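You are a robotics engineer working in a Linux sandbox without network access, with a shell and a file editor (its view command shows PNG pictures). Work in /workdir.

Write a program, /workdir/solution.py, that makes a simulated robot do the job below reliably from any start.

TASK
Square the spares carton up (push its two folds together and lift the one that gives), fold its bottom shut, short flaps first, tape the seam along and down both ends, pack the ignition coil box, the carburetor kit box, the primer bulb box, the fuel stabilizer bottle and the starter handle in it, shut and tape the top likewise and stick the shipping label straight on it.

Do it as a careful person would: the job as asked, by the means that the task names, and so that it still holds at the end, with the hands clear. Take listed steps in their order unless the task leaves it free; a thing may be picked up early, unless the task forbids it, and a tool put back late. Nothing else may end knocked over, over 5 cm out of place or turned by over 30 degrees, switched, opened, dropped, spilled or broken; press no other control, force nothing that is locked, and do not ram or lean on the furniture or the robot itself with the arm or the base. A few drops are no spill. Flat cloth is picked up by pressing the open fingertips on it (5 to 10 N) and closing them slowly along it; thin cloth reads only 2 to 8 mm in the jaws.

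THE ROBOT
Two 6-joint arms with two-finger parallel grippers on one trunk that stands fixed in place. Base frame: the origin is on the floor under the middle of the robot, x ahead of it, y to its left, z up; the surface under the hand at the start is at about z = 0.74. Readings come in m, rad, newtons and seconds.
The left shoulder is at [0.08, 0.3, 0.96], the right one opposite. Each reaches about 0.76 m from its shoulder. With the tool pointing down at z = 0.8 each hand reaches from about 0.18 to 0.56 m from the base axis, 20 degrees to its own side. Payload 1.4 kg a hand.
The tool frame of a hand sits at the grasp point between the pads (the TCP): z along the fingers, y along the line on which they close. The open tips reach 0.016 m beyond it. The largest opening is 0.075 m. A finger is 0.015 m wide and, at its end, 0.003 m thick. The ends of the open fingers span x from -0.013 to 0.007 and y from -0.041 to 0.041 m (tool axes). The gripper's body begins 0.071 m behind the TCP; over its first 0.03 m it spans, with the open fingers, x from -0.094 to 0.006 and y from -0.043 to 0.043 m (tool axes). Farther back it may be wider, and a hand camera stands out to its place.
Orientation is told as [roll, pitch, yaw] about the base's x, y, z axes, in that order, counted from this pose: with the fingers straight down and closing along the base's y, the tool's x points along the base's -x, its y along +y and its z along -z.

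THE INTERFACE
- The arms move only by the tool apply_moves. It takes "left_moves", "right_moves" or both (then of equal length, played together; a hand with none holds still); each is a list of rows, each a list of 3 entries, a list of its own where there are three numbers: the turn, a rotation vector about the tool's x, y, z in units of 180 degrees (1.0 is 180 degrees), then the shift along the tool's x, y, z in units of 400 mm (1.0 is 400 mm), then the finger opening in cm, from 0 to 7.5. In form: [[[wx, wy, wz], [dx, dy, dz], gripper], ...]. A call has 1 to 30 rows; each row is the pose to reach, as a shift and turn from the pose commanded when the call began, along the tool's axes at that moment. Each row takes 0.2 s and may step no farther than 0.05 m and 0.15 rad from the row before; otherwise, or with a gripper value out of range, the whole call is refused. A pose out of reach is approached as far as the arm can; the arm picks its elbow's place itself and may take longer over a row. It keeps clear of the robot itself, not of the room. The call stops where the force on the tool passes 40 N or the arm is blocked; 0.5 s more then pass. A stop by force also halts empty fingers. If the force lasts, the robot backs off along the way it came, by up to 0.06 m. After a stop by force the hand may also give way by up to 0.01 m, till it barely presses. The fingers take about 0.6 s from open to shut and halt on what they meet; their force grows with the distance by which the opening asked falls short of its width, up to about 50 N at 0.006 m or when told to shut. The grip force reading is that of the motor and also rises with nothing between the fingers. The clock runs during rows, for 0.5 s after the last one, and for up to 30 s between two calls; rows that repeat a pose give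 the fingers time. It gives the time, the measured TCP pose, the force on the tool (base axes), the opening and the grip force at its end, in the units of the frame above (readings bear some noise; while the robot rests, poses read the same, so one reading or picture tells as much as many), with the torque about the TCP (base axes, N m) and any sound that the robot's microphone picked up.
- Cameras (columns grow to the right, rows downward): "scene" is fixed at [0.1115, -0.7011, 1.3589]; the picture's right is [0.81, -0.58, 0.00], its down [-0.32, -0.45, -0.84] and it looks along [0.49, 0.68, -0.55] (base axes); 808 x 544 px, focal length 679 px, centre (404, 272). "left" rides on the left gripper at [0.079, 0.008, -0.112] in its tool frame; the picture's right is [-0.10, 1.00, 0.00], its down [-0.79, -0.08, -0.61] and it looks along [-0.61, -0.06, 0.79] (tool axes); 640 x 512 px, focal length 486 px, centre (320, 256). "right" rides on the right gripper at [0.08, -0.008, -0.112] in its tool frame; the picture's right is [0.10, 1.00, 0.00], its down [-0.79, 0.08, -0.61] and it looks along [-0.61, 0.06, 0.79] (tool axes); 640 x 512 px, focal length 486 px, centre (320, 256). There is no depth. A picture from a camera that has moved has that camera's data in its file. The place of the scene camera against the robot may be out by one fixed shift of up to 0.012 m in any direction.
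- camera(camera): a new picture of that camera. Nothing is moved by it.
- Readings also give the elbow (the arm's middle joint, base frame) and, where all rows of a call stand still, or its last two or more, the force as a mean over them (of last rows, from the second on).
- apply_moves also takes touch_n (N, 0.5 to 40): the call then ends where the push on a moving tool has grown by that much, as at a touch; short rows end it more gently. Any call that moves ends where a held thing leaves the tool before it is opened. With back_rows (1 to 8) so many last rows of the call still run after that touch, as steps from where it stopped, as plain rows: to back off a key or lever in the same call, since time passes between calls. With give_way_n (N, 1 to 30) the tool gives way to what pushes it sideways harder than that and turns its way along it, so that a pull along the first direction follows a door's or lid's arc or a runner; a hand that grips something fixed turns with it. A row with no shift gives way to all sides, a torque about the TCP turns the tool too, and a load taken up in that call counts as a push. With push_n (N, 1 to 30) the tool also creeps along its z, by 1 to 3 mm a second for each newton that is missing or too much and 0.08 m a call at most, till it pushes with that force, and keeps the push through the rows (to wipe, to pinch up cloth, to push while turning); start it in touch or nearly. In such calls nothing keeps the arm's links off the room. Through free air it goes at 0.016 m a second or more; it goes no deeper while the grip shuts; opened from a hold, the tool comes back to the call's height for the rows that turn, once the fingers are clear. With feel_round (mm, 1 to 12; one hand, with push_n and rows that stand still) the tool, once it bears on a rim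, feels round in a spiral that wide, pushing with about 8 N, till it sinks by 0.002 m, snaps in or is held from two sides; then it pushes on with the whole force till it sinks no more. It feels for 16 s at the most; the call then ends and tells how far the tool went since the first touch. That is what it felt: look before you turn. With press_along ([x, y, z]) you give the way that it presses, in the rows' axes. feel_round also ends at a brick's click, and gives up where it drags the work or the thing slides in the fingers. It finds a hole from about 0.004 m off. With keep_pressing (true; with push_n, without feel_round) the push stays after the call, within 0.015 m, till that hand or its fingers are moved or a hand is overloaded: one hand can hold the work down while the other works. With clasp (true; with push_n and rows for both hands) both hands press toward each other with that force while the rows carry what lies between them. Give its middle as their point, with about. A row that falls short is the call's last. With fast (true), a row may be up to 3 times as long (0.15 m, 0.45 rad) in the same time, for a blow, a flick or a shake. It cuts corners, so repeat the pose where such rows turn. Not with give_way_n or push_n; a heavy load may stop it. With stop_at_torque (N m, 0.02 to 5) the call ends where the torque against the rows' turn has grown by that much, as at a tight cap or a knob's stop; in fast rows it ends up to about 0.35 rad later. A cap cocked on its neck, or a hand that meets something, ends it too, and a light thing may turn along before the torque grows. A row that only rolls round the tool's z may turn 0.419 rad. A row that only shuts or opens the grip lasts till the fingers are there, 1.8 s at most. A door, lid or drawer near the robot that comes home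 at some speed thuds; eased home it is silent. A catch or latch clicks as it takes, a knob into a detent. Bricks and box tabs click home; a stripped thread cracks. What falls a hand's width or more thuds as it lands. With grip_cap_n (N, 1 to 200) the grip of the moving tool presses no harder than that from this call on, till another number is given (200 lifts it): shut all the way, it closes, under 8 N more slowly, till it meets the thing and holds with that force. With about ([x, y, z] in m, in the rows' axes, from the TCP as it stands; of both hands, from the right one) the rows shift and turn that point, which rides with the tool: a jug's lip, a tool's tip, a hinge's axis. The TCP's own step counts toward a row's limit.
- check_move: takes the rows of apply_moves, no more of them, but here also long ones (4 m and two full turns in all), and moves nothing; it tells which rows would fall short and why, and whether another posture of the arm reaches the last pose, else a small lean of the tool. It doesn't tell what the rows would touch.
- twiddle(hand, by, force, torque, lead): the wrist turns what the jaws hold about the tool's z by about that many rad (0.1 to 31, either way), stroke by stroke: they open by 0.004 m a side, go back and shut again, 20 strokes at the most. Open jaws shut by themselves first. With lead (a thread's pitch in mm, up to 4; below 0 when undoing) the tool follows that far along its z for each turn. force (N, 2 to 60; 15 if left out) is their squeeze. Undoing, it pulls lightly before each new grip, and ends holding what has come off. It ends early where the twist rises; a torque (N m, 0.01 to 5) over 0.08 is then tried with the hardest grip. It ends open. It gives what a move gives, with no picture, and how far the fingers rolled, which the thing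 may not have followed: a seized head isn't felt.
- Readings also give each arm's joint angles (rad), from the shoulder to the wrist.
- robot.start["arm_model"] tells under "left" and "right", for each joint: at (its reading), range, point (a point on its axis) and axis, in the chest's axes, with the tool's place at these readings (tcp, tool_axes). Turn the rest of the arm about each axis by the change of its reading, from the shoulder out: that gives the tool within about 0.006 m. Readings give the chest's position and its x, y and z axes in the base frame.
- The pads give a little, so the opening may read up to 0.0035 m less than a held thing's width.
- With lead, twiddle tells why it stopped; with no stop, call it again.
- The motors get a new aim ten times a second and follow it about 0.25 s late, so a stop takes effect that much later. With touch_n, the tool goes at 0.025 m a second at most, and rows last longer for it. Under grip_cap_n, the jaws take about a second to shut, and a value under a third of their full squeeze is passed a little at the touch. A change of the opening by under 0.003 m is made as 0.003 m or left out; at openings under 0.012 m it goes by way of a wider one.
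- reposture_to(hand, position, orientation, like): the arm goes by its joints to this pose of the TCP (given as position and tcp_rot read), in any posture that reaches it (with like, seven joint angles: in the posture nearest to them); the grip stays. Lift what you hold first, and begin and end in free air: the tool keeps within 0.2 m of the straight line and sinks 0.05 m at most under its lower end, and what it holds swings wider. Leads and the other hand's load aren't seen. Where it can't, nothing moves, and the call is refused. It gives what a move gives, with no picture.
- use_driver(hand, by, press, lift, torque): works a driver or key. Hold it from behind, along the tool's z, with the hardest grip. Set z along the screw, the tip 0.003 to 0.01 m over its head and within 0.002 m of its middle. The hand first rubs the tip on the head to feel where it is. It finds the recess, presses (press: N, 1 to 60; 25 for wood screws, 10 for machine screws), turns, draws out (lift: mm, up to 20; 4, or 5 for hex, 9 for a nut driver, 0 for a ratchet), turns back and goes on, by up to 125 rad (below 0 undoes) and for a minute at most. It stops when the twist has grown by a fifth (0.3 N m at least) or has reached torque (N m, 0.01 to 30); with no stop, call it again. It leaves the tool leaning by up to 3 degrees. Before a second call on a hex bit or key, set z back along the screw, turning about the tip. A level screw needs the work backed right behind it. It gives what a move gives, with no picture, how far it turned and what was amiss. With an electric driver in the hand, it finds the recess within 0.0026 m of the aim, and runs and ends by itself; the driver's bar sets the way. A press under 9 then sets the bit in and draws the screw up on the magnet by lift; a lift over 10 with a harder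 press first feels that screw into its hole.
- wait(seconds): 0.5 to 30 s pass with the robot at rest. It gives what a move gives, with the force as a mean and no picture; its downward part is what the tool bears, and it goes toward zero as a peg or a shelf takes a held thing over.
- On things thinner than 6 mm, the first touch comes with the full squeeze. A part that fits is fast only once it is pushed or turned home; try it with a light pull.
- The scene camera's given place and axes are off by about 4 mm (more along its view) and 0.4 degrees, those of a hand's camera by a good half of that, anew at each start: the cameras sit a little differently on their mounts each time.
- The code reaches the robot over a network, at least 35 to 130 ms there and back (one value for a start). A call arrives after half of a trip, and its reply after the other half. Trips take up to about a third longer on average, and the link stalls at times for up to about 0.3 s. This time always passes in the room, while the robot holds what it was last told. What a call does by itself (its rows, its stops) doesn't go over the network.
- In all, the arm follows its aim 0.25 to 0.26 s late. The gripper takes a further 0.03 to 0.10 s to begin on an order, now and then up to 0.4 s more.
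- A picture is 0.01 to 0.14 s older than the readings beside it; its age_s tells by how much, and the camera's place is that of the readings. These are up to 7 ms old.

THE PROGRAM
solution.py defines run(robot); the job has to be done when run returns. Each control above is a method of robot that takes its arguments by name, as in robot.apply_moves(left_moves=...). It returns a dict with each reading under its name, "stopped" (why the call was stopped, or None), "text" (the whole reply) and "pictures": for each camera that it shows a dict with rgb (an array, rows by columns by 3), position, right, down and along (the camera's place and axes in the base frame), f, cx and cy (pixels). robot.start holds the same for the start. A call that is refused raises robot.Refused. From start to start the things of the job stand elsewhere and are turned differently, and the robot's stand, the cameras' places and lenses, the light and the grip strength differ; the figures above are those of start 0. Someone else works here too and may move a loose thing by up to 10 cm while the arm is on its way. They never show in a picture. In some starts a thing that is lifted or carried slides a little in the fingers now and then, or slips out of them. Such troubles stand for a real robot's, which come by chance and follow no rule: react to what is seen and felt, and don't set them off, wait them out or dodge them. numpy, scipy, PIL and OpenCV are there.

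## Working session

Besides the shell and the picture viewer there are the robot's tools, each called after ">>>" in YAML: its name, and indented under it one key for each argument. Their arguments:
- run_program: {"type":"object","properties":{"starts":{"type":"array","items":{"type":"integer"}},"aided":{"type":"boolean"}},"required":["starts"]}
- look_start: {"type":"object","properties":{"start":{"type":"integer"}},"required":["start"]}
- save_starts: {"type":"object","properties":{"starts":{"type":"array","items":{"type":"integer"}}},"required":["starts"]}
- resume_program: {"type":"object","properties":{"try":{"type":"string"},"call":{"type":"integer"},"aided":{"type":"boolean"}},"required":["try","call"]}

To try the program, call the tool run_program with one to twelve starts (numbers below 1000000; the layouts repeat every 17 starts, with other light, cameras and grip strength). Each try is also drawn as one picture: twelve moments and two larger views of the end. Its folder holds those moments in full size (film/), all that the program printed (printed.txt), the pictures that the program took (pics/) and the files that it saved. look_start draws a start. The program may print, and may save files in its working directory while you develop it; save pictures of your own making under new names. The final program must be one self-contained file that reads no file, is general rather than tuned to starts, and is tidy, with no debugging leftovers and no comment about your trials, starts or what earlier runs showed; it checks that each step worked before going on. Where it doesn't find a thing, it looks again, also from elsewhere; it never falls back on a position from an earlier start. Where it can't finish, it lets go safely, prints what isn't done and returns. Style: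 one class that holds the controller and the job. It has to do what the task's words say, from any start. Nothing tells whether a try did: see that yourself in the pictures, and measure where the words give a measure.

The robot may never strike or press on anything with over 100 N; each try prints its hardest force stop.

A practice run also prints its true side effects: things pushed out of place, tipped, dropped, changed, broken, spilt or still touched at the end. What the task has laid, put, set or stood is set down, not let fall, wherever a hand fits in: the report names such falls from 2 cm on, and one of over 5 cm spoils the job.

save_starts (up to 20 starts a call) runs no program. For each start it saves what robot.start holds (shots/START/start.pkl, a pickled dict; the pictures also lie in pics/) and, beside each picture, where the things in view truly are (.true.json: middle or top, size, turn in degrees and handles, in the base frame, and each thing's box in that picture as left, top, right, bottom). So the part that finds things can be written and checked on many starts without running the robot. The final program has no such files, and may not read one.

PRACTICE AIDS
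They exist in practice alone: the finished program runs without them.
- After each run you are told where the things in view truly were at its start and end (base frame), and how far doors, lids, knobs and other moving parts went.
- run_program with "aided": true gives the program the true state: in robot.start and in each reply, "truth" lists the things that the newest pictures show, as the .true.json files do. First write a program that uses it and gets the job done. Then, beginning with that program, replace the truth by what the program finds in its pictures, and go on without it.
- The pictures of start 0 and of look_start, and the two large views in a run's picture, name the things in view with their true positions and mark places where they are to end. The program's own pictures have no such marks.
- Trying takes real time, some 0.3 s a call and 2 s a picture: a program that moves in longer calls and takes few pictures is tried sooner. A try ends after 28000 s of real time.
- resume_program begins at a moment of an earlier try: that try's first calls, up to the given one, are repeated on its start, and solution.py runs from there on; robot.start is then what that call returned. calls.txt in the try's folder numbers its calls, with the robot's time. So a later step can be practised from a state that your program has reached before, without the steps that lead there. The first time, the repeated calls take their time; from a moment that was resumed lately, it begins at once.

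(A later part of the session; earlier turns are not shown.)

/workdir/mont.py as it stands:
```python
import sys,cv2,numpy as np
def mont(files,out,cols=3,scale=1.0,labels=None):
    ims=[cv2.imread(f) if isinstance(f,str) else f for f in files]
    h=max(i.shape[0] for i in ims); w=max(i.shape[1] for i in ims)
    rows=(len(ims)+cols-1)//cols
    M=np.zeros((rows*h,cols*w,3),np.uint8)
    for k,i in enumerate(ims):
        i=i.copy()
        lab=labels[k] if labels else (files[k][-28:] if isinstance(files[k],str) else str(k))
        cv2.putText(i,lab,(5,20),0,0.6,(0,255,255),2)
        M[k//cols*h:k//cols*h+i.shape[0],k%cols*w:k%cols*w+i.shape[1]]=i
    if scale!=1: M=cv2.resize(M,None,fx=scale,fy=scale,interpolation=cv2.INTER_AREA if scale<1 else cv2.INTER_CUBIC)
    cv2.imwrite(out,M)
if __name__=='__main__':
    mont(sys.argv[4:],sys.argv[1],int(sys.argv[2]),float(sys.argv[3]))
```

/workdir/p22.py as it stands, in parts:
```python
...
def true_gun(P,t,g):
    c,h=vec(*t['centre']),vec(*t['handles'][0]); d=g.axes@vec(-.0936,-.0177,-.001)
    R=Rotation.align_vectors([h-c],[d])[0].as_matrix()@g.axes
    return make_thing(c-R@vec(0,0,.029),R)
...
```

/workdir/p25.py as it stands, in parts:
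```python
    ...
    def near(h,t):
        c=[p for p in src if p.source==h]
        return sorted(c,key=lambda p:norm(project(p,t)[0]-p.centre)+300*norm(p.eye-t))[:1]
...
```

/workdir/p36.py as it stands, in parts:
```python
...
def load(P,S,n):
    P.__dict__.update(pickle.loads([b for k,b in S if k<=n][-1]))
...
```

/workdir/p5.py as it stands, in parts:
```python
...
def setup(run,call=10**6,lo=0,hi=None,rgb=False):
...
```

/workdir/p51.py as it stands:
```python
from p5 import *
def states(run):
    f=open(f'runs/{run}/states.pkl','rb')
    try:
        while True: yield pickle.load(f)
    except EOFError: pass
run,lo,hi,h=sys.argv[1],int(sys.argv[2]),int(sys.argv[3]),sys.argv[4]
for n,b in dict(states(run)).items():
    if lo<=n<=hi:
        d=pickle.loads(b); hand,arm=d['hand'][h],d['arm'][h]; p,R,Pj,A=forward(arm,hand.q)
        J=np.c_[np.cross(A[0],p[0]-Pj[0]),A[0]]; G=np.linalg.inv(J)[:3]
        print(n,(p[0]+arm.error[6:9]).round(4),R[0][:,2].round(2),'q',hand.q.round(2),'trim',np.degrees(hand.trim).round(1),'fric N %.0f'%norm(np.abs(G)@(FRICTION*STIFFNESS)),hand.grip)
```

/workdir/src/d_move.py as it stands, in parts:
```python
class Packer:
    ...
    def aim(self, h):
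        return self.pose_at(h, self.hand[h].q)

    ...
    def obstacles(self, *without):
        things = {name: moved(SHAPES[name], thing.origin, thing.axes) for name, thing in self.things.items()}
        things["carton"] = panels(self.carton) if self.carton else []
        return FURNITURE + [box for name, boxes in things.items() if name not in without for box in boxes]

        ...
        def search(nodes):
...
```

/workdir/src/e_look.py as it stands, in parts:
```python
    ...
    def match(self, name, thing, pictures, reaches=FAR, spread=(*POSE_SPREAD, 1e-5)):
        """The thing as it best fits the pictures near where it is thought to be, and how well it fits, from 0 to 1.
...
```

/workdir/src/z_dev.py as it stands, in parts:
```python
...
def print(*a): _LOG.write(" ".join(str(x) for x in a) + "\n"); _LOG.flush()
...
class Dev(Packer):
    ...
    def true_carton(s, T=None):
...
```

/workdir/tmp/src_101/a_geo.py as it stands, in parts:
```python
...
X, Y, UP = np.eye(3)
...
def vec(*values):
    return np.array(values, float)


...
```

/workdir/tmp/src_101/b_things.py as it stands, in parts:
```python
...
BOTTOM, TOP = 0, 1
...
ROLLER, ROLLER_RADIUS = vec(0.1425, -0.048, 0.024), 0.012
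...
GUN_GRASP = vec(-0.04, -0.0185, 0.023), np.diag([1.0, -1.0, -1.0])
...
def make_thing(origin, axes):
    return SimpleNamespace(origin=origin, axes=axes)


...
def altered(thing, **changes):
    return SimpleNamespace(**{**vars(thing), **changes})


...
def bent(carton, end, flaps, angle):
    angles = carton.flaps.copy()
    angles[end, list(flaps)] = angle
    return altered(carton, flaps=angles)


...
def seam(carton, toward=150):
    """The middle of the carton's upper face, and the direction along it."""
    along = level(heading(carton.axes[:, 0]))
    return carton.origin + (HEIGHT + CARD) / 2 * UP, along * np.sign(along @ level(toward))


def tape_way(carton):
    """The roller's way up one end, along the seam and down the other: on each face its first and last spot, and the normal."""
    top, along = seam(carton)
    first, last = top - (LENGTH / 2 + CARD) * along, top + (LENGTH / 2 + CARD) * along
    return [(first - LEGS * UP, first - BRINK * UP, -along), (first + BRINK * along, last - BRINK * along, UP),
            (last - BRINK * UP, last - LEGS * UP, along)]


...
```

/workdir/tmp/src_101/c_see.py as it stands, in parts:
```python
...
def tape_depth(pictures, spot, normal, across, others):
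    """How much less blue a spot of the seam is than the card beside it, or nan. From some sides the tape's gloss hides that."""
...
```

```bash
cd /workdir; cut -c1-200 runs/102_start100/log.txt; python3 p51.py 102_start100 117 140 right | sed 's/\] \[.*\] q /] q /; s/fric N.*//'; cat runs/102_start100/calls.txt | sed -n 116,124p
```

```text
  #119 t=249.3 l pt [0.273 0.446 1.036] e [ 0. -0. -0.] deg [0. 0. 0.] F [0.0, 0.2, -0.1] w 0.0 34.6
  #119 t=249.3 r pt [ 0.039 -0.612  0.814] e [0.1 1.1 0.6] deg [ 0.2 -0.   0. ] F [0.1, -0.7, 0.3] w 0.0224 11.9
   held starter #124 [-0.0045  0.0053 -2.4045] 0.91
  #129 t=265.4 r pt [ 0.375 -0.054  0.738] e [-2.4 -4.6 -3.5] deg [-0.7  0.   0.2] F [0.2, -1.0, 0.0] w 0.0221 10.4
  #130 t=266.4 r pt [ 0.372 -0.05   0.738] e [-3.3 -2.1 -3.3] deg [-0.7 -0.   0.3] F [-1.1, -0.4, -0.2] w 0.0221 10.7
  #133 t=270.1 l pt [0.274 0.447 1.076] e [0.5 0.9 0.6] deg [ 0.  -0.1  0.2] F [0.2, -0.5, -0.4] w 0.0 34.2
  #133 t=270.1 r pt [ 0.376 -0.053  0.797] e [-1.  -3.5 -5. ] deg [-0.8  0.2 -0. ] F [-0.9, 0.1, -0.4] w 0.0333 0.0
== end #136 at [ 0.258 -0.309  0.746] x -124.7 z [ 0.82 -0.57  0.  ] skew 2 bot [? ? 0 ?] top [0 ? 0 0]
119 [ 0.0389 -0.6112  0.83  ] q [-1.65  0.49  1.83  0.85  1.57  0.  ] trim [0. 0. 0. 0. 0. 0.] 
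120 [ 0.039  -0.6101  0.8306] q [-1.65  0.49  1.83  0.86  1.57  0.  ] trim [0. 0. 0. 0. 0. 0.] 
121 [ 0.039  -0.6101  0.8306] q [-1.65  0.49  1.83  0.86  1.57  0.  ] trim [0. 0. 0. 0. 0. 0.] 
122 [ 0.0391 -0.6087  0.8709] q [-1.65  0.43  1.75  1.01  1.57  0.  ] trim [0. 0. 0. 0. 0. 0.] 
123 [ 0.3728 -0.0452  0.8177] q [0.58 0.65 1.62 0.87 1.57 1.41] trim [0. 0. 0. 0. 0. 0.] 
124 [ 0.3728 -0.0452  0.8177] q [0.58 0.65 1.62 0.87 1.57 1.41] trim [0. 0. 0. 0. 0. 0.] 
125 [ 0.375  -0.0475  0.8177] q [0.57 0.65 1.62 0.87 1.57 1.41] trim [ 0.1  0.2  0.1 -0.1  0.3 -0.2] 
126 [ 0.375  -0.0475  0.8177] q [0.57 0.65 1.62 0.87 1.57 1.41] trim [ 0.1  0.2  0.1 -0.1  0.3 -0.2] 
127 [ 0.375  -0.0475  0.7777] q [0.57 0.73 1.67 0.75 1.57 1.41] trim [ 0.1  0.2  0.1 -0.1  0.3 -0.2] 
128 [ 0.375  -0.0475  0.7617] q [0.57 0.76 1.68 0.7  1.57 1.41] trim [ 0.1  0.2  0.1 -0.1  0.3 -0.2] 
129 [ 0.375  -0.0475  0.7577] q [0.57 0.77 1.68 0.69 1.57 1.41] trim [ 0.1  0.2  0.1 -0.1  0.3 -0.2] 
130 [ 0.3737 -0.0462  0.7577] q [0.57 0.77 1.68 0.69 1.57 1.41] trim [ 0.1  0.2  0.1 -0.1  0.3 -0.2] 
131 [ 0.3737 -0.0461  0.7577] q [0.57 0.77 1.68 0.69 1.57 1.41] trim [ 0.1  0.2  0.1 -0.1  0.3 -0.2] 
132 [ 0.375  -0.0475  0.7877] q [0.57 0.71 1.66 0.78 1.57 1.41] trim [ 0.1  0.2  0.1 -0.1  0.3 -0.2] 
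133 [ 0.375  -0.0475  0.8177] q [0.57 0.65 1.62 0.87 1.57 1.41] trim [ 0.1  0.2  0.1 -0.1  0.3 -0.2] 
134 [ 0.375  -0.0475  0.8177] q [0.57 0.65 1.62 0.87 1.57 1.41] trim [0. 0. 0. 0. 0. 0.] 
135 [ 0.2648 -0.4434  1.05  ] q [-0.62 -0.29  1.8   1.19  1.57 -0.01] trim [0. 0. 0. 0. 0. 0.] 
116 246.8 s apply_moves
117 247.7 s apply_moves
118 248.5 s reposture_to
119 249.3 s reposture_to
120 250.1 s apply_moves
121 251.7 s apply_moves
122 253.2 s apply_moves
123 260.2 s apply_moves
124 260.2 s camera
```

```bash
cd /workdir; cat src/h_tape.py; cat p21.py; for s in 82 85 90 94; do grep -n "tape shows\|tape seen\|whole\|MARK tap\|gap" runs/101_start$s/log.txt | cut -c1-200; done
```

```text
    # ------------------------------------------------------------ taping

    def hold_flaps(self, end, force=15.0):
        """The left hand's open fingers lay both long flaps down, near the end at which the tape will arrive."""
        top, along = seam(self.carton)
        R = frame(-along * sin(38) - UP * cos(38), along)
        way = [(touching(top + 0.068 * along + (0.056 * cos(a) + gap) * UP, UP, R), R, min(7.5, 200 * (0.076 - 0.056 * sin(a))),
                -UP * push) for a, gap, push in [(35, 0.035, 0), (35, 0.005, 0)] + [(a, 0, (a - 40) / 5) for a in range(45, 91, 9)]]
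        self.travel("left", *way[0][:3])
        self.check_carton()
        self.maybe = [self.carton]
        self.move({"left": way[1:] + [(None, None, None, -force * UP)]}, speed=0.04, hold=2)
        flaps = self.carton.flaps.copy()
        flaps[end] = 90
        self.carton = altered(self.carton, flaps=flaps)

    def take_gun(self):
        if self.things["tape gun"].axes[2, 2] < 0:
            raise RuntimeError("the tape gun lies on its other side")
        self.take("right", "tape gun", GUN_GRASP)

    def return_gun(self):
        if "tape gun" in self.homes:
            if not self.hand["right"].load:
                self.take_gun()
            self.put("right", self.homes["tape gun"])

    def tape(self, end):
        """Tapes a seam, puts the gun back and looks at the tape. A gun that has dropped and is hard to get is left till later."""
        if end not in self.sealed:
            self.roll_tape(end)
        self.park("left")
        if self.failures < 4:
            self.return_gun()
        if not self.tape_is_whole(end):
            if self.runs < 4 or end not in self.carton.taped:
                self.sealed.discard(end)
                raise RuntimeError("the tape has a gap, or doesn't hold the flaps down")
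            print("The tape holds the flaps, but may have a gap.")
        self.runs = 0

    def tape_is_whole(self, end):
        """Whether the tape shows all along its way, and so holds the flaps down."""
        pictures = self.see_carton()
        shut = self.match("carton", altered(bent(self.carton, end, range(4), 90), taped={*self.carton.taped, end}), pictures)[0]
        far, _, near = tape_way(shut)
        for h, (spot, normal) in (("right", far[1:]), ("left", near[::2])):
            pictures += self.view(h, spot, 0.3, facing=normal, above=19)
        whole = all(self.tape_shows(shut, pictures))
        if whole or self.carton.flaps[end, LONG].min() > 75:
            self.carton = shut
        return whole

    def tape_shows(self, carton, pictures):
        """For each stretch of the upper end's seam that is in sight, whether it has the tape's deeper colour."""
        (top, along), (far, _, near) = seam(carton), tape_way(carton)
        cells = [(spot - down * UP, normal) for spot, normal in (far[1:], near[::2]) for down in (0, 0.02)]
        cells += [(top + x * along, UP) for x in np.linspace(-0.096, 0.096, 11)]
        depths = [tape_depth(pictures, *cell, np.cross(UP, along), self.obstacles("carton")) for cell in cells]
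        print("   tape", f"#{self.n}", np.round(depths, 2))  #D
        return [depth > 0.1 for depth in depths if not np.isnan(depth)]

    def roll_tape(self, end):
        """Rolls the tape on from end to end and cuts it, while the left hand holds the flaps and the carton.

        The roller goes round the edges without pressing, or it would shoot over them. The tape is heard to rip off
        the roll while it is being laid, and to snap when it is cut."""
        self.stand(end, self.slanted)
        self.park("left")
        self.take_gun()
        self.hold_flaps(end)
        self.trace("held")  #D
        (top, along), (far, over, near) = seam(self.carton), tape_way(self.carton)
        across, aside = np.cross(UP, along), (0, 0, 0.007, -0.007)[self.runs % 4]
        shift = aside * across - 0.004 * UP

        def at(spot, normal, gap=0.0, force=0.0, drag=0.0, lean=None):
            p, R = gun_pose(GUN_GRASP, self.carton, spot, normal, gap, lean)
            return p + shift, R, 0, drag * np.cross(across, normal) - force * normal

        def backed(way, **options):
            self.move({"right": way, "left": [(None, None, None, -14 * UP - 0.7 * w[3] * vec(1, 1, 0)) for w in way]},
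                      strict=False, **options)

        def touched(spot, normal):
            """How far along the face the roller is from a spot on it; the shift takes up how far it is off its line."""
            off = self.point("right") - shift - spot - ROLLER_RADIUS * normal
            print(f"   #{self.n} run {(spot + off - top) @ along:.3f} {(spot + off - top)[2]:.3f} n {off @ normal * 1e3:.1f} side {(off + shift) @ across * 1e3:.1f} Fn {-self.felt('right') @ normal:.1f} drag {self.felt('right') @ np.cross(across, normal):.1f} sh {(1e3 * shift).round()}")  #D
            shift[:] += 0.8 * normal * np.clip(off @ normal, -0.008, 0.008) - 0.4 * across * ((off + shift) @ across - aside)
            return off @ np.cross(across, normal)

        def land(spot, normal):
            self.settle("right", within=0.002)
            backed([at(spot, normal, 0.004), at(spot, normal, 0, ROLLER_FORCE)], speed=0.03, hold=2)
            touched(spot, normal)
            backed([at(spot, normal, 0, ROLLER_FORCE)], hold=2)

        def roll(goal, normal):
            """Rolls on in steps till it is near the goal, and gives the spot reached.

            It pushes the harder the longer the roller sticks, and aims as much short as the roller ran ahead of its last aim."""
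            onward, before, aimed, urge = np.cross(across, normal), -9, 9, 0
            for _ in range(20):
                run = touched(goal, normal)
                if run > -0.005:
                    return goal + run * onward
                before, urge = run, (urge + 1) * (run < before + 0.004)
                aimed = min(run + 0.03, 0.001 - np.clip(run - aimed, 0, 0.009))
                backed([at(goal + x * onward, normal, 0, ROLLER_FORCE, 1 + min(urge, 6)) for x in np.linspace(run, aimed, 4)[1:]], speed=0.05)
            raise RuntimeError("the tape gun doesn't roll on")

        def finish(face, following):
            (_, last, normal), (first, _, onward) = face, following
            spot, edge = roll(last, normal), last + BRINK * onward
            backed([at(spot, normal), at(spot, normal, 0.006), *[at(edge, normal * cos(a) + onward * sin(a), 0.006) for a in (0, 30, 60, 90)],
                    at(first, onward, 0.006)], speed=0.04)
            land(first, onward)

        self.travel("right", *at(*far[::2], 0.012)[:3])
        self.see_held("right")  #D
        self.heard, self.runs = "", self.runs + 1
        land(*far[::2])
        self.trace("touch")  #D
        finish(far, over)
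        roll(top - 0.02 * along, UP)
        self.trace("half")  #D
        if "rip" not in self.sounds():
            raise RuntimeError("the tape didn't stick")
        self.hold_aside([self.balls("right", self.solve("right", *pose)[0]) for pose in gun_poses(GUN_GRASP, self.carton)[5:]])
        finish(over, near)
        spot = roll(*near[1:])
        self.sounds()
        for lean in (-35, -30, -25, -20):
            backed([at(spot, along, 0, ROLLER_FORCE, lean=lean)], speed=0.05)
            if "snap" in self.sounds():
                break
        self.sealed.add(end)
        backed([at(spot, along, lean=lean), at(spot, along, 0.03, lean=lean)], speed=0.04)
        self.move({"left": [(None, None, None, ZERO), (self.aim("left")[0] + 0.03 * UP,)]}, speed=0.06)

    def sounds(self):
        """What has been heard since this was last asked."""
        heard, self.heard = self.heard, ""
        return heard

    def hold_aside(self, gun_ways):
        """The left hand leaves the seam, which the tape holds by now, and presses on the carton beside it."""
        (top, along), (p, R) = seam(self.carton), self.aim("left")
        side, boxes = np.cross(along, UP), self.obstacles("carton")
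        self.move({"left": [(p, R, None, ZERO), (p + 0.012 * UP,), (p + 0.012 * UP + 0.04 * side - 0.04 * R[:, 2],)]}, speed=0.06)
        spots = touching(top + 0.055 * side - 0.03 * along, UP, self.turns)
        k, _ = self.best("left", [(spots + rise * UP, self.turns, boxes, panels(self.carton), other)
                                  for rise, other in [(0.03, gun_ways[0])] + [(0, other) for other in gun_ways]],
                         0.5 * (1 + self.turns[:, 2, 2]))
        if k is None:
            raise RuntimeError("the left hand can't hold the carton beside the seam")
        self.travel("left", spots[k] + 0.03 * UP, self.turns[k], 0)
        self.move({"left": [(spots[k],), (None, None, None, -12 * UP)]}, speed=0.05)
"""unfolded top + end walls of the taped carton: p21.py run_start:call ..."""
from p5 import *
import mont
def face(P,pics,o,u,v,n,hu,hv,sc=1500):
    a,b=np.meshgrid(np.arange(-hu,hu,1/sc),np.arange(-hv,hv,1/sc)); W=o+a[...,None]*u+b[...,None]*v; best=None
    for p in pics:
        px,d=project(p,W); vis=(sample(p.image,px)[...,3]==255).mean(); e=p.eye-o
        q=vis**3*(unit(e)@n)*p.focal/norm(e)
        if best is None or q>best[0]: best=q,sample(p.rgb,px)
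    return best[1][:,:,::-1] if best[0]>0 else 0*best[1]
ims=[]
for arg in sys.argv[1:]:
    run,n=arg.split(':'); n=int(n); P,pics=setup(run.replace('_','_start'),n,lo=n-9,rgb=True); c=P.carton
    top,al=seam(c); ac=np.cross(UP,al); h=LENGTH/2+CARD
    row=[face(P,pics,top-h*al-.04*UP,UP,-ac,-al,.04,.06),face(P,pics,top,al,-ac,UP,h,.06),face(P,pics,top+h*al-.04*UP,-UP,-ac,al,.04,.06)]
    im=np.ascontiguousarray(np.hstack(row)); im=cv2.normalize(im,None,0,255,cv2.NORM_MINMAX); cv2.putText(im,arg,(4,14),0,.5,(0,255,255),1); ims.append(im)
mont.mont(ims,'v/a.png',3,1,['']*len(ims))
188:Trouble: the tape has a gap, or doesn't hold the flaps down
238:Trouble: the tape has a gap, or doesn't hold the flaps down
285:MARK taping the bottom call 535 t 942.8 cpu 88
507:MARK taping the top call 976 t 1588.1 cpu 125
193:MARK taping the bottom call 396 t 707.6 cpu 77
405:Trouble: the tape has a gap, or doesn't hold the flaps down
455:MARK taping the top call 930 t 1474.0 cpu 121
212:Trouble: the tape has a gap, or doesn't hold the flaps down
257:MARK taping the bottom call 471 t 811.4 cpu 89
473:MARK taping the top call 898 t 1424.5 cpu 127
152:Trouble: the tape has a gap, or doesn't hold the flaps down
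200:MARK taping the bottom call 378 t 700.2 cpu 72
426:MARK taping the top call 828 t 1378.6 cpu 110
```

```bash
cd /workdir; for s in 82 85 90 94; do grep "^   tape #" runs/101_start$s/log.txt | cut -c1-200; done; python3 p21.py 101_82:373 101_82:454 101_82:535 101_85:843 101_85:930 101_90:392 101_90:471 101_94:291 101_94:378
```

```text
   tape #374 [0.02 0.29 0.38 0.54 0.68 0.67 0.67 0.64 0.69 0.66 0.66 0.64 0.66 0.67 0.73]
   tape #452 [0.04 0.3  0.4  0.33 0.67 0.69 0.66 0.66 0.62 0.61 0.61 0.65 0.66 0.65 0.69]
   tape #535 [ nan  nan 0.46 0.35 0.66 0.64 0.67 0.65 0.64 0.65 0.66 0.66 0.67 0.66 0.69]
   tape #976 [0.66 0.29 0.41 0.4  0.67 0.69 0.67 0.67 0.66 0.68 0.67 0.69 0.67 0.69 0.7 ]
   tape #396 [0.26 0.21 0.54 0.4  0.67 0.67 0.68 0.66 0.66 0.66 0.66 0.66 0.66 0.67 0.67]
   tape #844 [ 0.59  0.25  0.    0.01  0.66  0.66  0.66  0.64  0.65  0.29  0.    0.   -0.01  0.    0.01]
   tape #930 [0.31 0.34 0.38 0.37 0.66 0.67 0.66 0.66 0.66 0.66 0.66 0.66 0.67 0.66 0.67]
   tape #393 [0.19 0.17 0.64 0.01 0.69 0.68 0.68 0.66 0.66 0.28 0.   0.   0.   0.01 0.01]
   tape #471 [0.18 0.16 0.56 0.42 0.69 0.68 0.69 0.66 0.67 0.67 0.66 0.68 0.68 0.68 0.67]
   tape #898 [0.34 0.32 0.33 0.31 0.67 0.69 0.68 0.67 0.67 0.68 0.67 0.66 0.66 0.66 0.69]
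   tape #292 [ 0.25  0.22 -0.01  0.01  0.67  0.66  0.66  0.66  0.32  0.   -0.01  0.    0.01 -0.01  0.  ]
   tape #378 [0.23 0.19 0.56 0.48 0.67 0.66 0.66 0.66 0.66 0.64 0.65 0.64 0.64 0.64 0.72]
   tape #828 [0.33 0.31 0.28 0.23 0.68 0.66 0.64 0.61 0.6  0.59 0.61 0.63 0.64 0.64 0.7 ]
```

View /workdir/v/a.png

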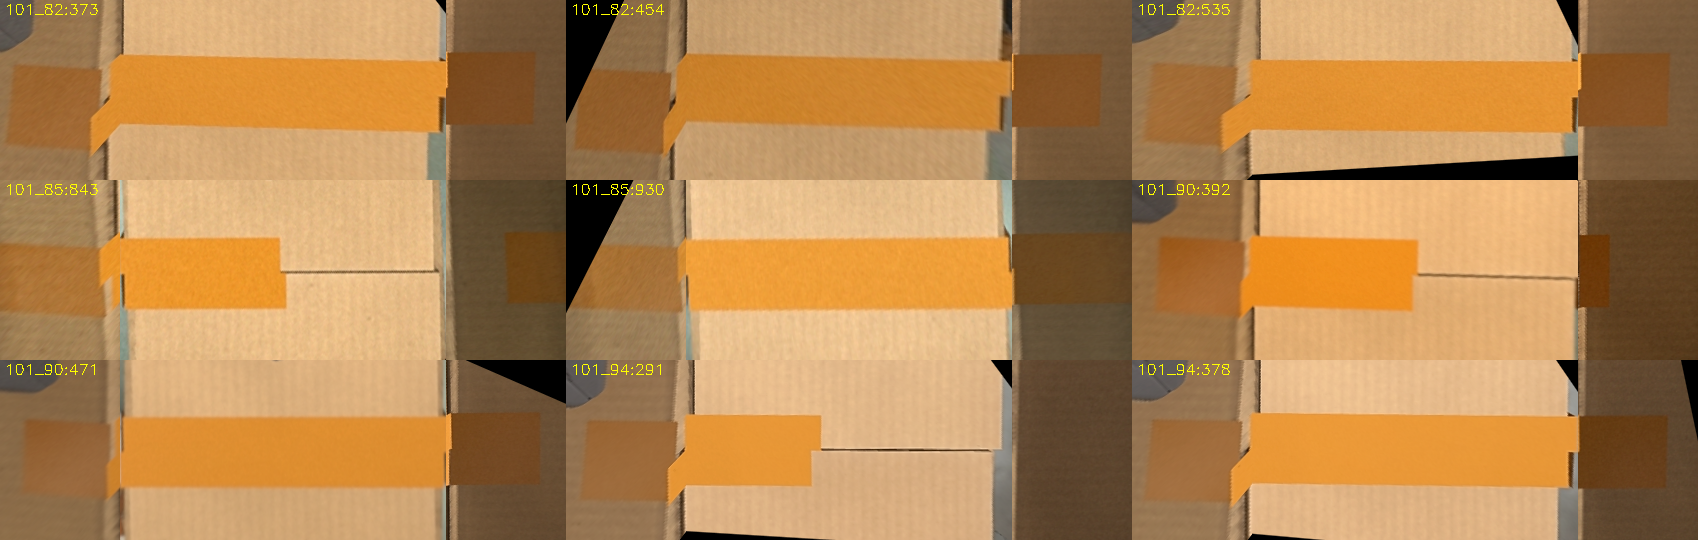

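```bash
cd /workdir; sed -n '/== held/,/Trouble/p' runs/101_start94/log.txt | head -52 | cut -c1-190; echo; sed -n 172,212p runs/101_start90/log.txt | cut -c1-190 | sed -n '/== half/,$p'
```

```text
== held #231 at [ 0.417 -0.029  0.864] x -31.4 z [-0.  0. -1.] skew 87 bot [90 94 90 92] top [? ? ? 1]
  #231 t=458.7 l pt [0.357 0.015 0.92 ] e [-4.2  1.7  4.7] deg [0.5 0.1 0. ] F [-3.0, 3.8, 21.8] w 0.041 0.1
  #231 t=458.7 r pt [ 0.536 -0.224  0.824] e [-1.7  1.6 -5.6] deg [0.5 0.8 0.1] F [0.5, -0.4, -4.1] w 0.0218 51.3
  TEXT 235 ['heard: rip']
   #235 run -0.108 -0.044 n -0.7 side 0.2 Fn 5.4 drag -0.6 sh [-0. -0. -4.]
== touch #237 at [ 0.416 -0.029  0.864] x -31.3 z [-0.  0. -1.] skew 87 bot [90 94 90 92] top [1 ? ? 1]
  #237 t=468.9 l pt [0.358 0.014 0.922] e [-3.1  0.2  7.2] deg [-0.3 -0.3  0.2] F [-6.3, 5.2, 19.6] w 0.041 0.0
  #237 t=468.9 r pt [ 0.522 -0.085  0.865] e [ 0.2 -0.3  2.2] deg [ 0.  -0.3  0.2] F [6.4, -2.3, -3.4] w 0.0218 50.9
   #237 run -0.109 -0.044 n 0.3 side 0.1 Fn 5.5 drag -0.7 sh [-0.  0. -4.]
  TEXT 238 ['heard: rip']
   #238 run -0.108 -0.015 n -0.8 side 1.1 Fn 5.6 drag 0.4 sh [-0.  0. -4.]
  TEXT 243 ['heard: rip']
   #243 run -0.097 0.003 n 3.3 side 0.0 Fn 6.3 drag 0.1 sh [-0.  1. -4.]
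   #244 run -0.098 0.001 n 1.4 side -0.1 Fn 6.0 drag 0.1 sh [-0.  1. -1.]
  TEXT 245 ['heard: rip']
   #245 run -0.063 0.001 n 1.1 side -0.5 Fn 6.2 drag 0.5 sh [-0.  1. -0.]
  TEXT 246 ['heard: rip']
   #246 run -0.029 0.000 n 0.2 side 0.6 Fn 6.1 drag 0.6 sh [-1.  1.  1.]
   #247 run -0.019 -0.000 n -0.0 side -0.5 Fn 5.7 drag 0.4 sh [-0.  1.  1.]
== half #248 at [ 0.417 -0.029  0.864] x -31.4 z [ 0. -0. -1.] skew 87 bot [90 94 90 92] top [2 0 ? 1]
  #248 t=485.1 l pt [0.359 0.014 0.921] e [-2.5  0.6  6.2] deg [-0.1 -0.3  0.1] F [-3.8, 3.0, 19.5] w 0.041 0.1
  #248 t=485.1 r pt [ 0.434 -0.031  0.925] e [-4.4  2.6 -0. ] deg [0.5 0.9 0.5] F [2.2, 0.1, 2.4] w 0.0218 50.8
   #251 run -0.017 -0.000 n -0.0 side -0.5 Fn 5.8 drag 0.3 sh [-1.  1.  1.]
   #252 run 0.016 0.000 n 0.4 side -0.3 Fn 6.0 drag 0.6 sh [-1.  1.  1.]
   #253 run 0.049 0.001 n 1.2 side -0.6 Fn 6.7 drag 0.1 sh [-1.  1.  1.]
  TEXT 254 ['heard: snap']
   #254 run 0.082 -0.001 n -0.5 side -1.1 Fn 6.2 drag 0.3 sh [-1.  0.  2.]
   #255 run 0.102 -0.000 n -0.3 side -1.2 Fn 5.8 drag 0.0 sh [-1.  0.  2.]
   #260 run 0.103 -0.007 n -5.7 side 1.6 Fn 4.6 drag 0.1 sh [-1. -0.  1.]
   #261 run 0.106 -0.007 n -2.1 side -1.9 Fn 4.5 drag -0.3 sh [ 3. -2.  1.]
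   #262 run 0.109 -0.035 n 0.5 side -1.8 Fn 4.2 drag -0.6 sh [ 4. -4.  1.]
   #263 run 0.109 -0.046 n 0.2 side -1.6 Fn 3.9 drag -0.8 sh [ 3. -4.  1.]
  #279 t=545.3 r pt [ 0.538 -0.224  0.77 ] e [0.2 1.5 0.9] deg [ 0.5 -0.1 -0. ] F [1.0, -1.5, 2.7] w 0.0218 51.1
  #280 t=546.3 r pt [ 0.537 -0.225  0.77 ] e [-0.2  2.1  0.9] deg [ 0.6  0.1 -0. ] F [-0.6, -0.1, 0.5] w 0.0218 50.4
   find carton #288 -1 6 -1 mm -0.5 deg sk 88/88 0.92 308 | -1 6 -1 mm -0.5 deg sk 88/88 0.90 265
   find tape gu #288 -6 8 mm 0.5 deg 0.55 53 | -6 8 mm 0.4 deg 0.55 53
   tape #292 [ 0.25  0.22 -0.01  0.01  0.67  0.66  0.66  0.66  0.32  0.   -0.01  0.    0.01 -0.01  0.  ]
Trouble: the tape has a gap, or doesn't hold the flaps down
== held #319 at [ 0.416 -0.035  0.864] x -30.0 z [-0.  0. -1.] skew 88 bot [90 94 90 92] top [? ? ? 1]
  #319 t=599.4 l pt [0.344 0.014 0.917] e [-14.3   8.3   1.8] deg [ 1.8  2.3 -0.6] F [-3.6, 4.2, 24.3] w 0.0413 0.1
  #319 t=599.4 r pt [ 0.538 -0.219  0.822] e [-0.8  1.1 -8.4] deg [ 0.8  1.3 -0.1] F [-0.8, 0.1, -4.8] w 0.0218 50.9
  TEXT 325 ['heard: rip']
   #325 run -0.109 -0.046 n 0.3 side 1.5 Fn 5.3 drag -0.5 sh [-0. -0. -4.]
== touch #327 at [ 0.416 -0.035  0.864] x -29.9 z [ 0.  0. -1.] skew 88 bot [90 ? 90 92] top [3 ? ? 1]
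  #327 t=612.1 l pt [0.346 0.013 0.919] e [-12.8   7.7   3.3] deg [ 1.2  2.  -0.2] F [-7.0, 6.6, 23.0] w 0.0413 0.0
  #327 t=612.1 r pt [ 0.521 -0.091  0.862] e [-1.2 -1.9 -0.8] deg [0.2 0.6 0. ] F [4.1, -3.7, -5.2] w 0.0218 51.2
   #327 run -0.108 -0.047 n -0.1 side 1.6 Fn 5.3 drag -0.6 sh [ 0.  0. -4.]
  TEXT 328 ['heard: rip']
   #328 run -0.109 -0.016 n 0.1 side 1.3 Fn 5.5 drag 0.2 sh [ 1.  1. -4.]
   #329 run -0.109 -0.011 n 0.0 side 0.1 Fn 5.4 drag 0.7 sh [ 1.  1. -4.]
  TEXT 334 ['heard: rip']
   #334 run -0.095 -0.001 n -0.8 side 2.4 Fn 6.0 drag 0.2 sh [ 1.  1. -4.]

== half #354 at [ 0.432 -0.016  0.864] x -33.7 z [-0.  0. -1.] skew 89 bot [90 91 90 93] top [? ? 1 1]
  #354 t=619.5 l pt [0.359 0.021 0.917] e [-5.2  1.4  1.6] deg [-0.2  0.8  0. ] F [-4.1, 1.9, 16.2] w 0.0401 2.2
  #354 t=619.5 r pt [ 0.436 -0.031  0.925] e [-8.5  3.1  0.1] deg [0.4 1.7 0.9] F [1.4, -0.6, 2.0] w 0.0218 58.1
  TEXT 357 ['heard: rip']
   #357 run -0.017 0.000 n 0.5 side 0.0 Fn 6.6 drag 0.0 sh [2. 1. 0.]
   #358 run 0.021 0.002 n 2.1 side -2.1 Fn 6.8 drag -0.2 sh [2. 1. 0.]
   #359 run 0.061 0.001 n 0.7 side -4.3 Fn 5.6 drag -0.4 sh [1. 1. 2.]
  TEXT 360 ['heard: snap']
   #360 run 0.110 -0.007 n -6.7 side -3.9 Fn 5.1 drag -1.4 sh [ 0. -1.  3.]
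  TEXT 363 ['heard: rip']
   #363 run 0.102 -0.011 n -6.9 side 4.9 Fn 4.5 drag -0.1 sh [-0. -2. -3.]
   #364 run 0.106 -0.012 n -2.6 side 1.4 Fn 5.0 drag 0.1 sh [ 5. -3. -3.]
   #365 run 0.110 -0.045 n 1.4 side -0.7 Fn 5.3 drag 0.7 sh [ 7. -4. -3.]
  TEXT 366 ['heard: snap']
  #380 t=672.1 r pt [ 0.41  -0.267  0.782] e [ 5.6  3.3 13.7] deg [ 1.7 -1.6 -0.1] F [1.1, -0.8, 5.1] w 0.0218 58.3
  #381 t=673.1 r pt [ 0.41  -0.269  0.783] e [ 6.7  5.8 14.1] deg [ 2.1 -1.2 -0.3] F [0.3, 1.4, 2.1] w 0.0218 58.3
   find carton #389 -14 -2 -1 mm -0.1 deg sk 89/89 0.94 301 | -14 -2 -1 mm -0.2 deg sk 89/89 0.88 262
   find tape gu #389 -21 7 mm 1.0 deg 0.65 68 | -21 7 mm 1.0 deg 0.65 68
   tape #393 [0.19 0.17 0.64 0.01 0.69 0.68 0.68 0.66 0.66 0.28 0.   0.   0.   0.01 0.01]
Trouble: the tape has a gap, or doesn't hold the flaps down
```

```bash
cd /workdir; cat p23.py; grep -n "GUN_GRASP\|^ROLLER\|^BRINK\|^LEGS" src/b_things.py; sed -n '/^def seam/,$p' src/b_things.py | head -90
```

```text
from p22 import *
def states(run):
    f=open(f'/workdir/runs/{run}/states.pkl','rb')
    try:
        while True: yield pickle.load(f)
    except EOFError: pass
for s in (0,1,2,6,8,9,10,11,13):
    run=f'073_start{s}'; L=open(f'runs/{run}/log.txt').read(); P,_=setup(run,100,hi=-1); out=''
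    want={int(m[2]):m[1] for m in re.finditer(r"== (touch|half) #(\d+)",L)}
    for n,b in states(run):
        if n in want:
            k=want.pop(n); P.__dict__.update(pickle.loads(b))
            if 'tape gun' not in P.seen: out+=f' | {n} {k} -'; continue
            p,R=P.aim('right'); place,axes=GUN_GRASP; g=make_thing(p-R@axes.T@place,R@axes.T); G=true_gun(P,P.seen['tape gun'],g); c=P.true_carton()
            top,al=seam(c); d=G.origin+G.axes@ROLLER-top; ac=np.cross(UP,al)
            out+=f" | {n} {k} {(1e3*vec(d@al,d@ac,d[2])).round(0)} ax({np.degrees(G.axes[:,2]@al):.0f},{np.degrees(G.axes[2,2]):.0f})"
    print(s,out)
16:ROLLER, ROLLER_RADIUS = vec(0.1425, -0.048, 0.024), 0.012
24:GUN_GRASP = vec(-0.04, -0.0185, 0.023), np.diag([1.0, -1.0, -1.0])
28:LEGS, BRINK, ROLLER_FORCE = 0.046, 0.01, 5.5
def seam(carton, toward=150):
    """The middle of the carton's upper face, and the direction along it."""
    along = level(heading(carton.axes[:, 0]))
    return carton.origin + (HEIGHT + CARD) / 2 * UP, along * np.sign(along @ level(toward))


def tape_way(carton):
    """The roller's way up one end, along the seam and down the other: on each face its first and last spot, and the normal."""
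    top, along = seam(carton)
    first, last = top - (LENGTH / 2 + CARD) * along, top + (LENGTH / 2 + CARD) * along
    return [(first - LEGS * UP, first - BRINK * UP, -along), (first + BRINK * along, last - BRINK * along, UP),
            (last - BRINK * UP, last - LEGS * UP, along)]


def gun_pose(grasp, carton, spot, normal, gap=0.0, lean=None):
    """The tool pose that puts the roller over a spot of the carton, with the gun's nose leading by lean degrees."""
    (top, along), roller = seam(carton), spot + (ROLLER_RADIUS + gap) * normal
    lean = np.interp((roller - top) @ along, *LEANS) if lean is None else lean
    axes = frame(np.cross(UP, along), along * sin(lean) - UP * cos(lean))
    return gripping(make_thing(roller - axes @ ROLLER, axes), grasp)


def gun_poses(grasp, carton):
    """Tool poses all along the tape's way."""
    way = tape_way(carton)
    return [gun_pose(grasp, carton, way[0][0], way[0][2], 0.01)] + [
        gun_pose(grasp, carton, spot, normal) for first, last, normal in way for spot in np.linspace(first, last, 5 if normal[2] else 2)]
```

```bash
cd /workdir; cat p22.py | head -30; cat > p53.py <<'E'
from p22 import *
def states(run):
    f=open(f'/workdir/runs/{run}/states.pkl','rb')
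    try:
        while True: yield pickle.load(f)
    except EOFError: pass
for d in sorted(sum((glob.glob(f'runs/{r}_*') for r in sys.argv[1:]),[])):
    run=d[5:]; L=open(f'runs/{run}/log.txt').read(); P,_=setup(run,100,hi=-1); out=''
    want={int(m[2]):m for m in re.finditer(r"== (half) #(\d+)",L)}
    for n,b in states(run):
        if n in want:
            m=want.pop(n); P.__dict__.update(pickle.loads(b))
            t=re.search(r"   tape #\d+ \[(.*)\]",L[m.end():]); v=np.array(t[1].split(),float) if t else np.zeros(1)
            res=''.join('?' if np.isnan(x) else '#' if x>.1 else '.' for x in v)
            if 'tape gun' not in P.seen: out+=f' | {n} - {res}'; continue
            p,R=P.aim('right'); place,axes=GUN_GRASP; g=make_thing(p-R@axes.T@place,R@axes.T); G=true_gun(P,P.seen['tape gun'],g); c=P.true_carton()
            if c is None: out+=f' | {n} c? {res}'; continue
            top,al=seam(c); dd=G.origin+G.axes@ROLLER-top; ac=np.cross(UP,al); tb,_=seam(P.carton)
            out+=f" | {n} {(1e3*vec(dd@al,dd@ac,dd[2])).round(0)} c{1e3*(tb-top)@ac:.0f} ax({np.degrees(G.axes[:,2]@al):.0f},{np.degrees(G.axes[2,2]):.0f}) {res}"
    print(run,out)
E
python3 p53.py 094 100 101 2>&1 | cut -c1-260
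```

```text
from p5 import *
import re
def true_gun(P,t,g):
    c,h=vec(*t['centre']),vec(*t['handles'][0]); d=g.axes@vec(-.0936,-.0177,-.001)
    R=Rotation.align_vectors([h-c],[d])[0].as_matrix()@g.axes
    return make_thing(c-R@vec(0,0,.029),R)
if __name__=='__main__':
  for s in (0,1,2,6,8,9,10,11,13):
    run=f'073_start{s}'; L=open(f'runs/{run}/log.txt').read()
    for m in re.finditer(r"== held.*?held tape gu #(\d+) \[(.*?)\]",L,re.S):
        n=int(m[1]); ch=np.array(m[2].split(),float); P,pics=setup(run,n,lo=n); p=pics[-1]
        if 'tape gun' not in p.truth: print(s,n,'no truth'); continue
        arm=P.arm['right']; tp,tR,_,_=forward(arm,p.q+arm.error[:6]); tp,tR=tp[0]+arm.error[6:9],tR[0]
        def thing(ch): 
            place,axes=GUN_GRASP; place,axes=place+axes@vec(ch[0],0,ch[1]),axes@about(Y,ch[2]); return make_thing(tp-tR@axes.T@place,tR@axes.T)
        g=thing(ZERO); G=true_gun(P,p.truth['tape gun'],g); c=P.true_carton(P.T); r=lambda g:g.origin+g.axes@ROLLER
        def rel(g,c): top,al=seam(c); d=r(g)-top; return 1e3*vec(d@al,d@np.cross(UP,al),d[2])
        print(s,n,'true-believed',(rel(G,c)-rel(g,P.carton)).round(0),' seen-believed',(rel(thing(ch),c)-rel(g,c)).round(0),'rot',np.degrees(rotvec_of(g.axes.T@G.axes)).round(1))
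094_start52  | 343 [-20.  -2.  11.] c3 ax(-0,-0) ############### | 773 [-21.  -2.  11.] c1 ax(-0,0) ###############
094_start54  | 313 [-26.  -9.  12.] c9 ax(1,-1) .############## | 393 [-21. -11.  11.] c10 ax(-0,-1) ############### | 848 [-25. -10.  12.] c8 ax(0,-1) ###############
094_start55  | 351 [-20.  -5.  11.] c-1 ax(0,-1) ############### | 843 [-26. -11.  11.] c-1 ax(0,-1) ###############
094_start57  | 288 [-19.  -5.  11.] c5 ax(0,-1) ############### | 701 [-16.  -6.  11.] c3 ax(0,-1) ###############
094_start59  | 337 [-19. -10.  11.] c2 ax(-0,-1) ############### | 767 [-16.  -8.  12.] c2 ax(0,-1) ###############
094_start60  | 244 [-21.  -9.  11.] c-7 ax(-0,-0) ############### | 706 [-16. -14.  11.] c-6 ax(-1,-1) ###############
094_start61  | 355 [-19.  -5.  11.] c5 ax(-0,-2) ###############
094_start62  | 356 [-18.  -3.  11.] c-1 ax(0,1) ###############
094_start63  | 339 [-21.  -4.  11.] c0 ax(-1,-0) ############### | 746 [-25.  -8.  12.] c-0 ax(-0,-1) ###############
094_start64  | 305 [-23.  -9.  12.] c4 ax(0,-2) ############### | 773 [-18. -10.  11.] c1 ax(0,-1) ###############
094_start65  | 365 [-14. -11.  12.] c4 ax(-1,-2) .
094_start83  | 446 [-21.  -2.  11.] c-2 ax(1,-1) ############### | 880 [-16.  -4.  11.] c-4 ax(-0,-1) ###############
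100_start67  | 248 [-21. -11.  11.] c-1 ax(-0,-1) ############### | 800 [-21.  -9.  11.] c1 ax(0,-1) ###############
100_start68  | 360 [-16.  -6.  11.] c-2 ax(-1,-2) ############### | 859 [-19.  -5.  11.] c-4 ax(-1,-1) ##.###########.
100_start69  | 307 [-24.  -5.  11.] c-3 ax(1,-0) . | 384 [-22.  -8.  11.] c-2 ax(-0,-1) . | 465 [-20.  -3.  11.] c-2 ax(-0,-1) . | 540 [-24. -18.  11.] c-2 ax(-0,-0) . | 631 [-19. -19.  12.] c-1 ax(-1,-3) . | 711 [-21. -12.  11.] c-1 ax(-1,-1) . | 791 [-22.  -
100_start70  | 361 [-18.  -3.  11.] c3 ax(-0,-2) ###############
100_start71  | 303 [-17.  -9.  11.] c4 ax(-0,-1) ############### | 839 [-24. -11.  11.] c5 ax(0,-1) ###############
100_start72  | 309 [-20.  -7.  12.] c6 ax(0,-1) ###############
100_start73  | 345 [-25.  -6.  11.] c14 ax(0,-2) ############### | 799 [-21. -11.  11.] c13 ax(-0,-2) ###############
100_start74  | 301 [-22. -12.  11.] c4 ax(-0,-2) ###############
100_start75  | 319 [-22.  -4.  11.] c4 ax(0,-1) ############### | 1019 [-24. -11.  11.] c3 ax(0,-1) ###############
100_start76  | 356 [-24.  -4.  11.] c-1 ax(0,-1) ###############
100_start77  | 314 [-20. -16.  11.] c3 ax(-0,-1) ###############
100_start78  | 363 [-25.  -8.  12.] c6 ax(0,-1) ###############
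101_start100 
101_start79  | 291 [-24. -12.  11.] c3 ax(-0,-1) ############### | 729 [-20.  -5.  11.] c3 ax(0,-0) ###############
101_start80  | 310 [-26.  -6.  11.] c1 ax(-0,-1) ############### | 723 [-16.  -9.  12.] c-1 ax(-0,-2) ###############
101_start81  | 307 [-25.  -5.  11.] c6 ax(0,-1) ############### | 677 [-22. -10.  11.] c5 ax(0,-1) ###############
101_start82  | 338 [-22. -10.  12.] c1 ax(-2,-1) .############## | 412 [-22. -14.  11.] c2 ax(-1,-2) .############## | 494 [-18.  -2.  12.] c5 ax(-1,-2) ??############# | 936 [-18. -12.  12.] c4 ax(-0,-1) ###############
101_start84  | 264 [-17.  -6.  11.] c1 ax(1,-1) ############### | 690 [-19. -17.  12.] c2 ax(-0,-3) ###############
101_start85  | 357 [-19.  -6.  11.] c6 ax(-0,-1) ############### | 800 [-20. -20.  12.] c4 ax(-0,-4) ##..######..... | 888 [-20. -10.  11.] c5 ax(0,-2) ###############
101_start86  | 311 [-25.  -5.  11.] c1 ax(0,-0) ############### | 741 [-22.  -9.  11.] c-1 ax(-0,-0) ###############
101_start90  | 354 [-19. -20.  12.] c10 ax(-1,-5) ###.######..... | 434 [-20.   2.  11.] c10 ax(0,-1) ############### | 861 [-18.  -1.  11.] c9 ax(0,-1) ###############
101_start91  | 277 [-23.  -6.  11.] c-1 ax(-0,-1) ############### | 750 [-24.  -7.  11.] c-0 ax(-0,-1) ###############
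101_start94  | 248 [-20. -22.  12.] c-7 ax(-1,-3) ##..#####...... | 338 [-20.  -8.  11.] c-6 ax(0,0) ############### | 788 [-20. -11.  11.] c-5 ax(-1,-1) ###############
101_start95  | 438 [-20.  -7.  11.] c5 ax(-0,-2) ############### | 869 [-17.  -2.  12.] c5 ax(0,-1) ###############
```

```bash
cd /workdir; sed -n '/^def tape_depth/,/^$/p' src/c_see.py; cat > q3.py <<'E'
from p5 import *
for run,n in [('101_start82',374),('101_start82',452),('101_start82',535),('094_start54',None),('100_start68',None),('101_start85',844),('101_start90',393),('101_start90',471),('101_start94',292),('101_start79',None)]:
    L=open(f'runs/{run}/log.txt').read()
    for n in [n] if n else [int(x) for x in re.findall(r"   tape #(\d+)",L)]:
        P,pics=setup(run,n,lo=n-14); c=P.carton; end=BOTTOM if c.axes[2,2]<0 else TOP
        shut=P.match("carton", altered(bent(c,end,range(4),90),taped={*c.taped,end}),[p for p in pics if p.n<n-4])[0]
        (top,along),(far,_,near)=seam(shut),tape_way(shut)
        print(run,n,*[np.round([tape_depth(pics,spot-d*UP,nm,np.cross(UP,along),P.obstacles('carton')) for d in (0,0.004,0.008,0.02,0.024,0.04)],2) for spot,nm in (far[1:],near[::2])])
E
python3 q3.py
```

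```text
def tape_depth(pictures, spot, normal, across, others):
    """How much less blue a spot of the seam is than the card beside it, or nan. From some sides the tape's gloss hides that."""
    aside, depths = np.array([-0.012, -0.006, 0.006, 0.012, -0.048, -0.042, -0.036, 0.036, 0.042, 0.048]), []
    for picture in pictures:
        seen, tint, _ = tones(picture, project(picture, spot + aside[None, :, None] * across)[0])
        if (seen[0, :4].all() and seen.sum() >= 7 and unit(picture.eye - spot) @ normal > 0.3
                and not blocked(picture.eye, spot[None], others, 1)[0]):
            depths.append(np.median(tint[4:].imag) - np.median(tint[:4].imag))
    return max(depths, default=np.nan)

101_start82 374 [0.03 0.17 0.26 0.29 0.29 0.3 ] [0.38 0.55 0.54 0.54 0.54 0.51]
101_start82 452 [0.07 0.31 0.32 0.31 0.27 0.31] [0.4  0.38 0.37 0.32 0.33 0.54]
101_start82 535 [nan nan nan nan nan nan] [0.46 0.39 0.41 0.36 0.32 0.47]
094_start54 349 [0.06 0.3  0.27 0.27 0.28 0.31] [0.36 0.31 0.31 0.29 0.3  0.32]
094_start54 436 [0.15 0.2  0.27 0.26 0.26 0.29] [0.42 0.4  0.36 0.29 0.29 0.29]
094_start54 450 [0.11 0.11 0.09 0.11 0.11 0.12] [nan nan nan nan nan nan]
094_start54 889 [0.45 0.56 0.36 0.29 0.27 0.25] [0.38 0.38 0.38 0.38 0.38 0.43]
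100_start68 396 [0.22 0.21 0.2  0.18 0.17 0.23] [0.61 0.6  0.59 0.59 0.59 0.59]
100_start68 1340 [0.44 0.31 0.32 0.31 0.32 0.33] [-0.04 -0.11 -0.22  0.42  0.14  0.06]
101_start85 844 [0.58 0.44 0.26 0.25 0.26 0.24] [-0.01 -0.01  0.01  0.01  0.01  0.43]
101_start90 393 [0.19 0.16 0.15 0.17 0.18 0.23] [0.64 0.62 0.41 0.01 0.01 0.02]
101_start90 471 [0.17 0.15 0.14 0.16 0.16 0.23] [0.56 0.5  0.49 0.42 0.39 0.36]
101_start94 292 [0.27 0.23 0.23 0.23 0.23 0.22] [-0.01 -0.01  0.01  0.01  0.01  0.01]
101_start79 331 [0.31 0.32 0.29 0.32 0.31 0.32] [0.31 0.32 0.28 0.24 0.24 0.28]
101_start79 770 [0.37 0.35 0.38 0.38 0.37 0.35] [0.23 0.22 0.2  0.2  0.21 0.22]
```

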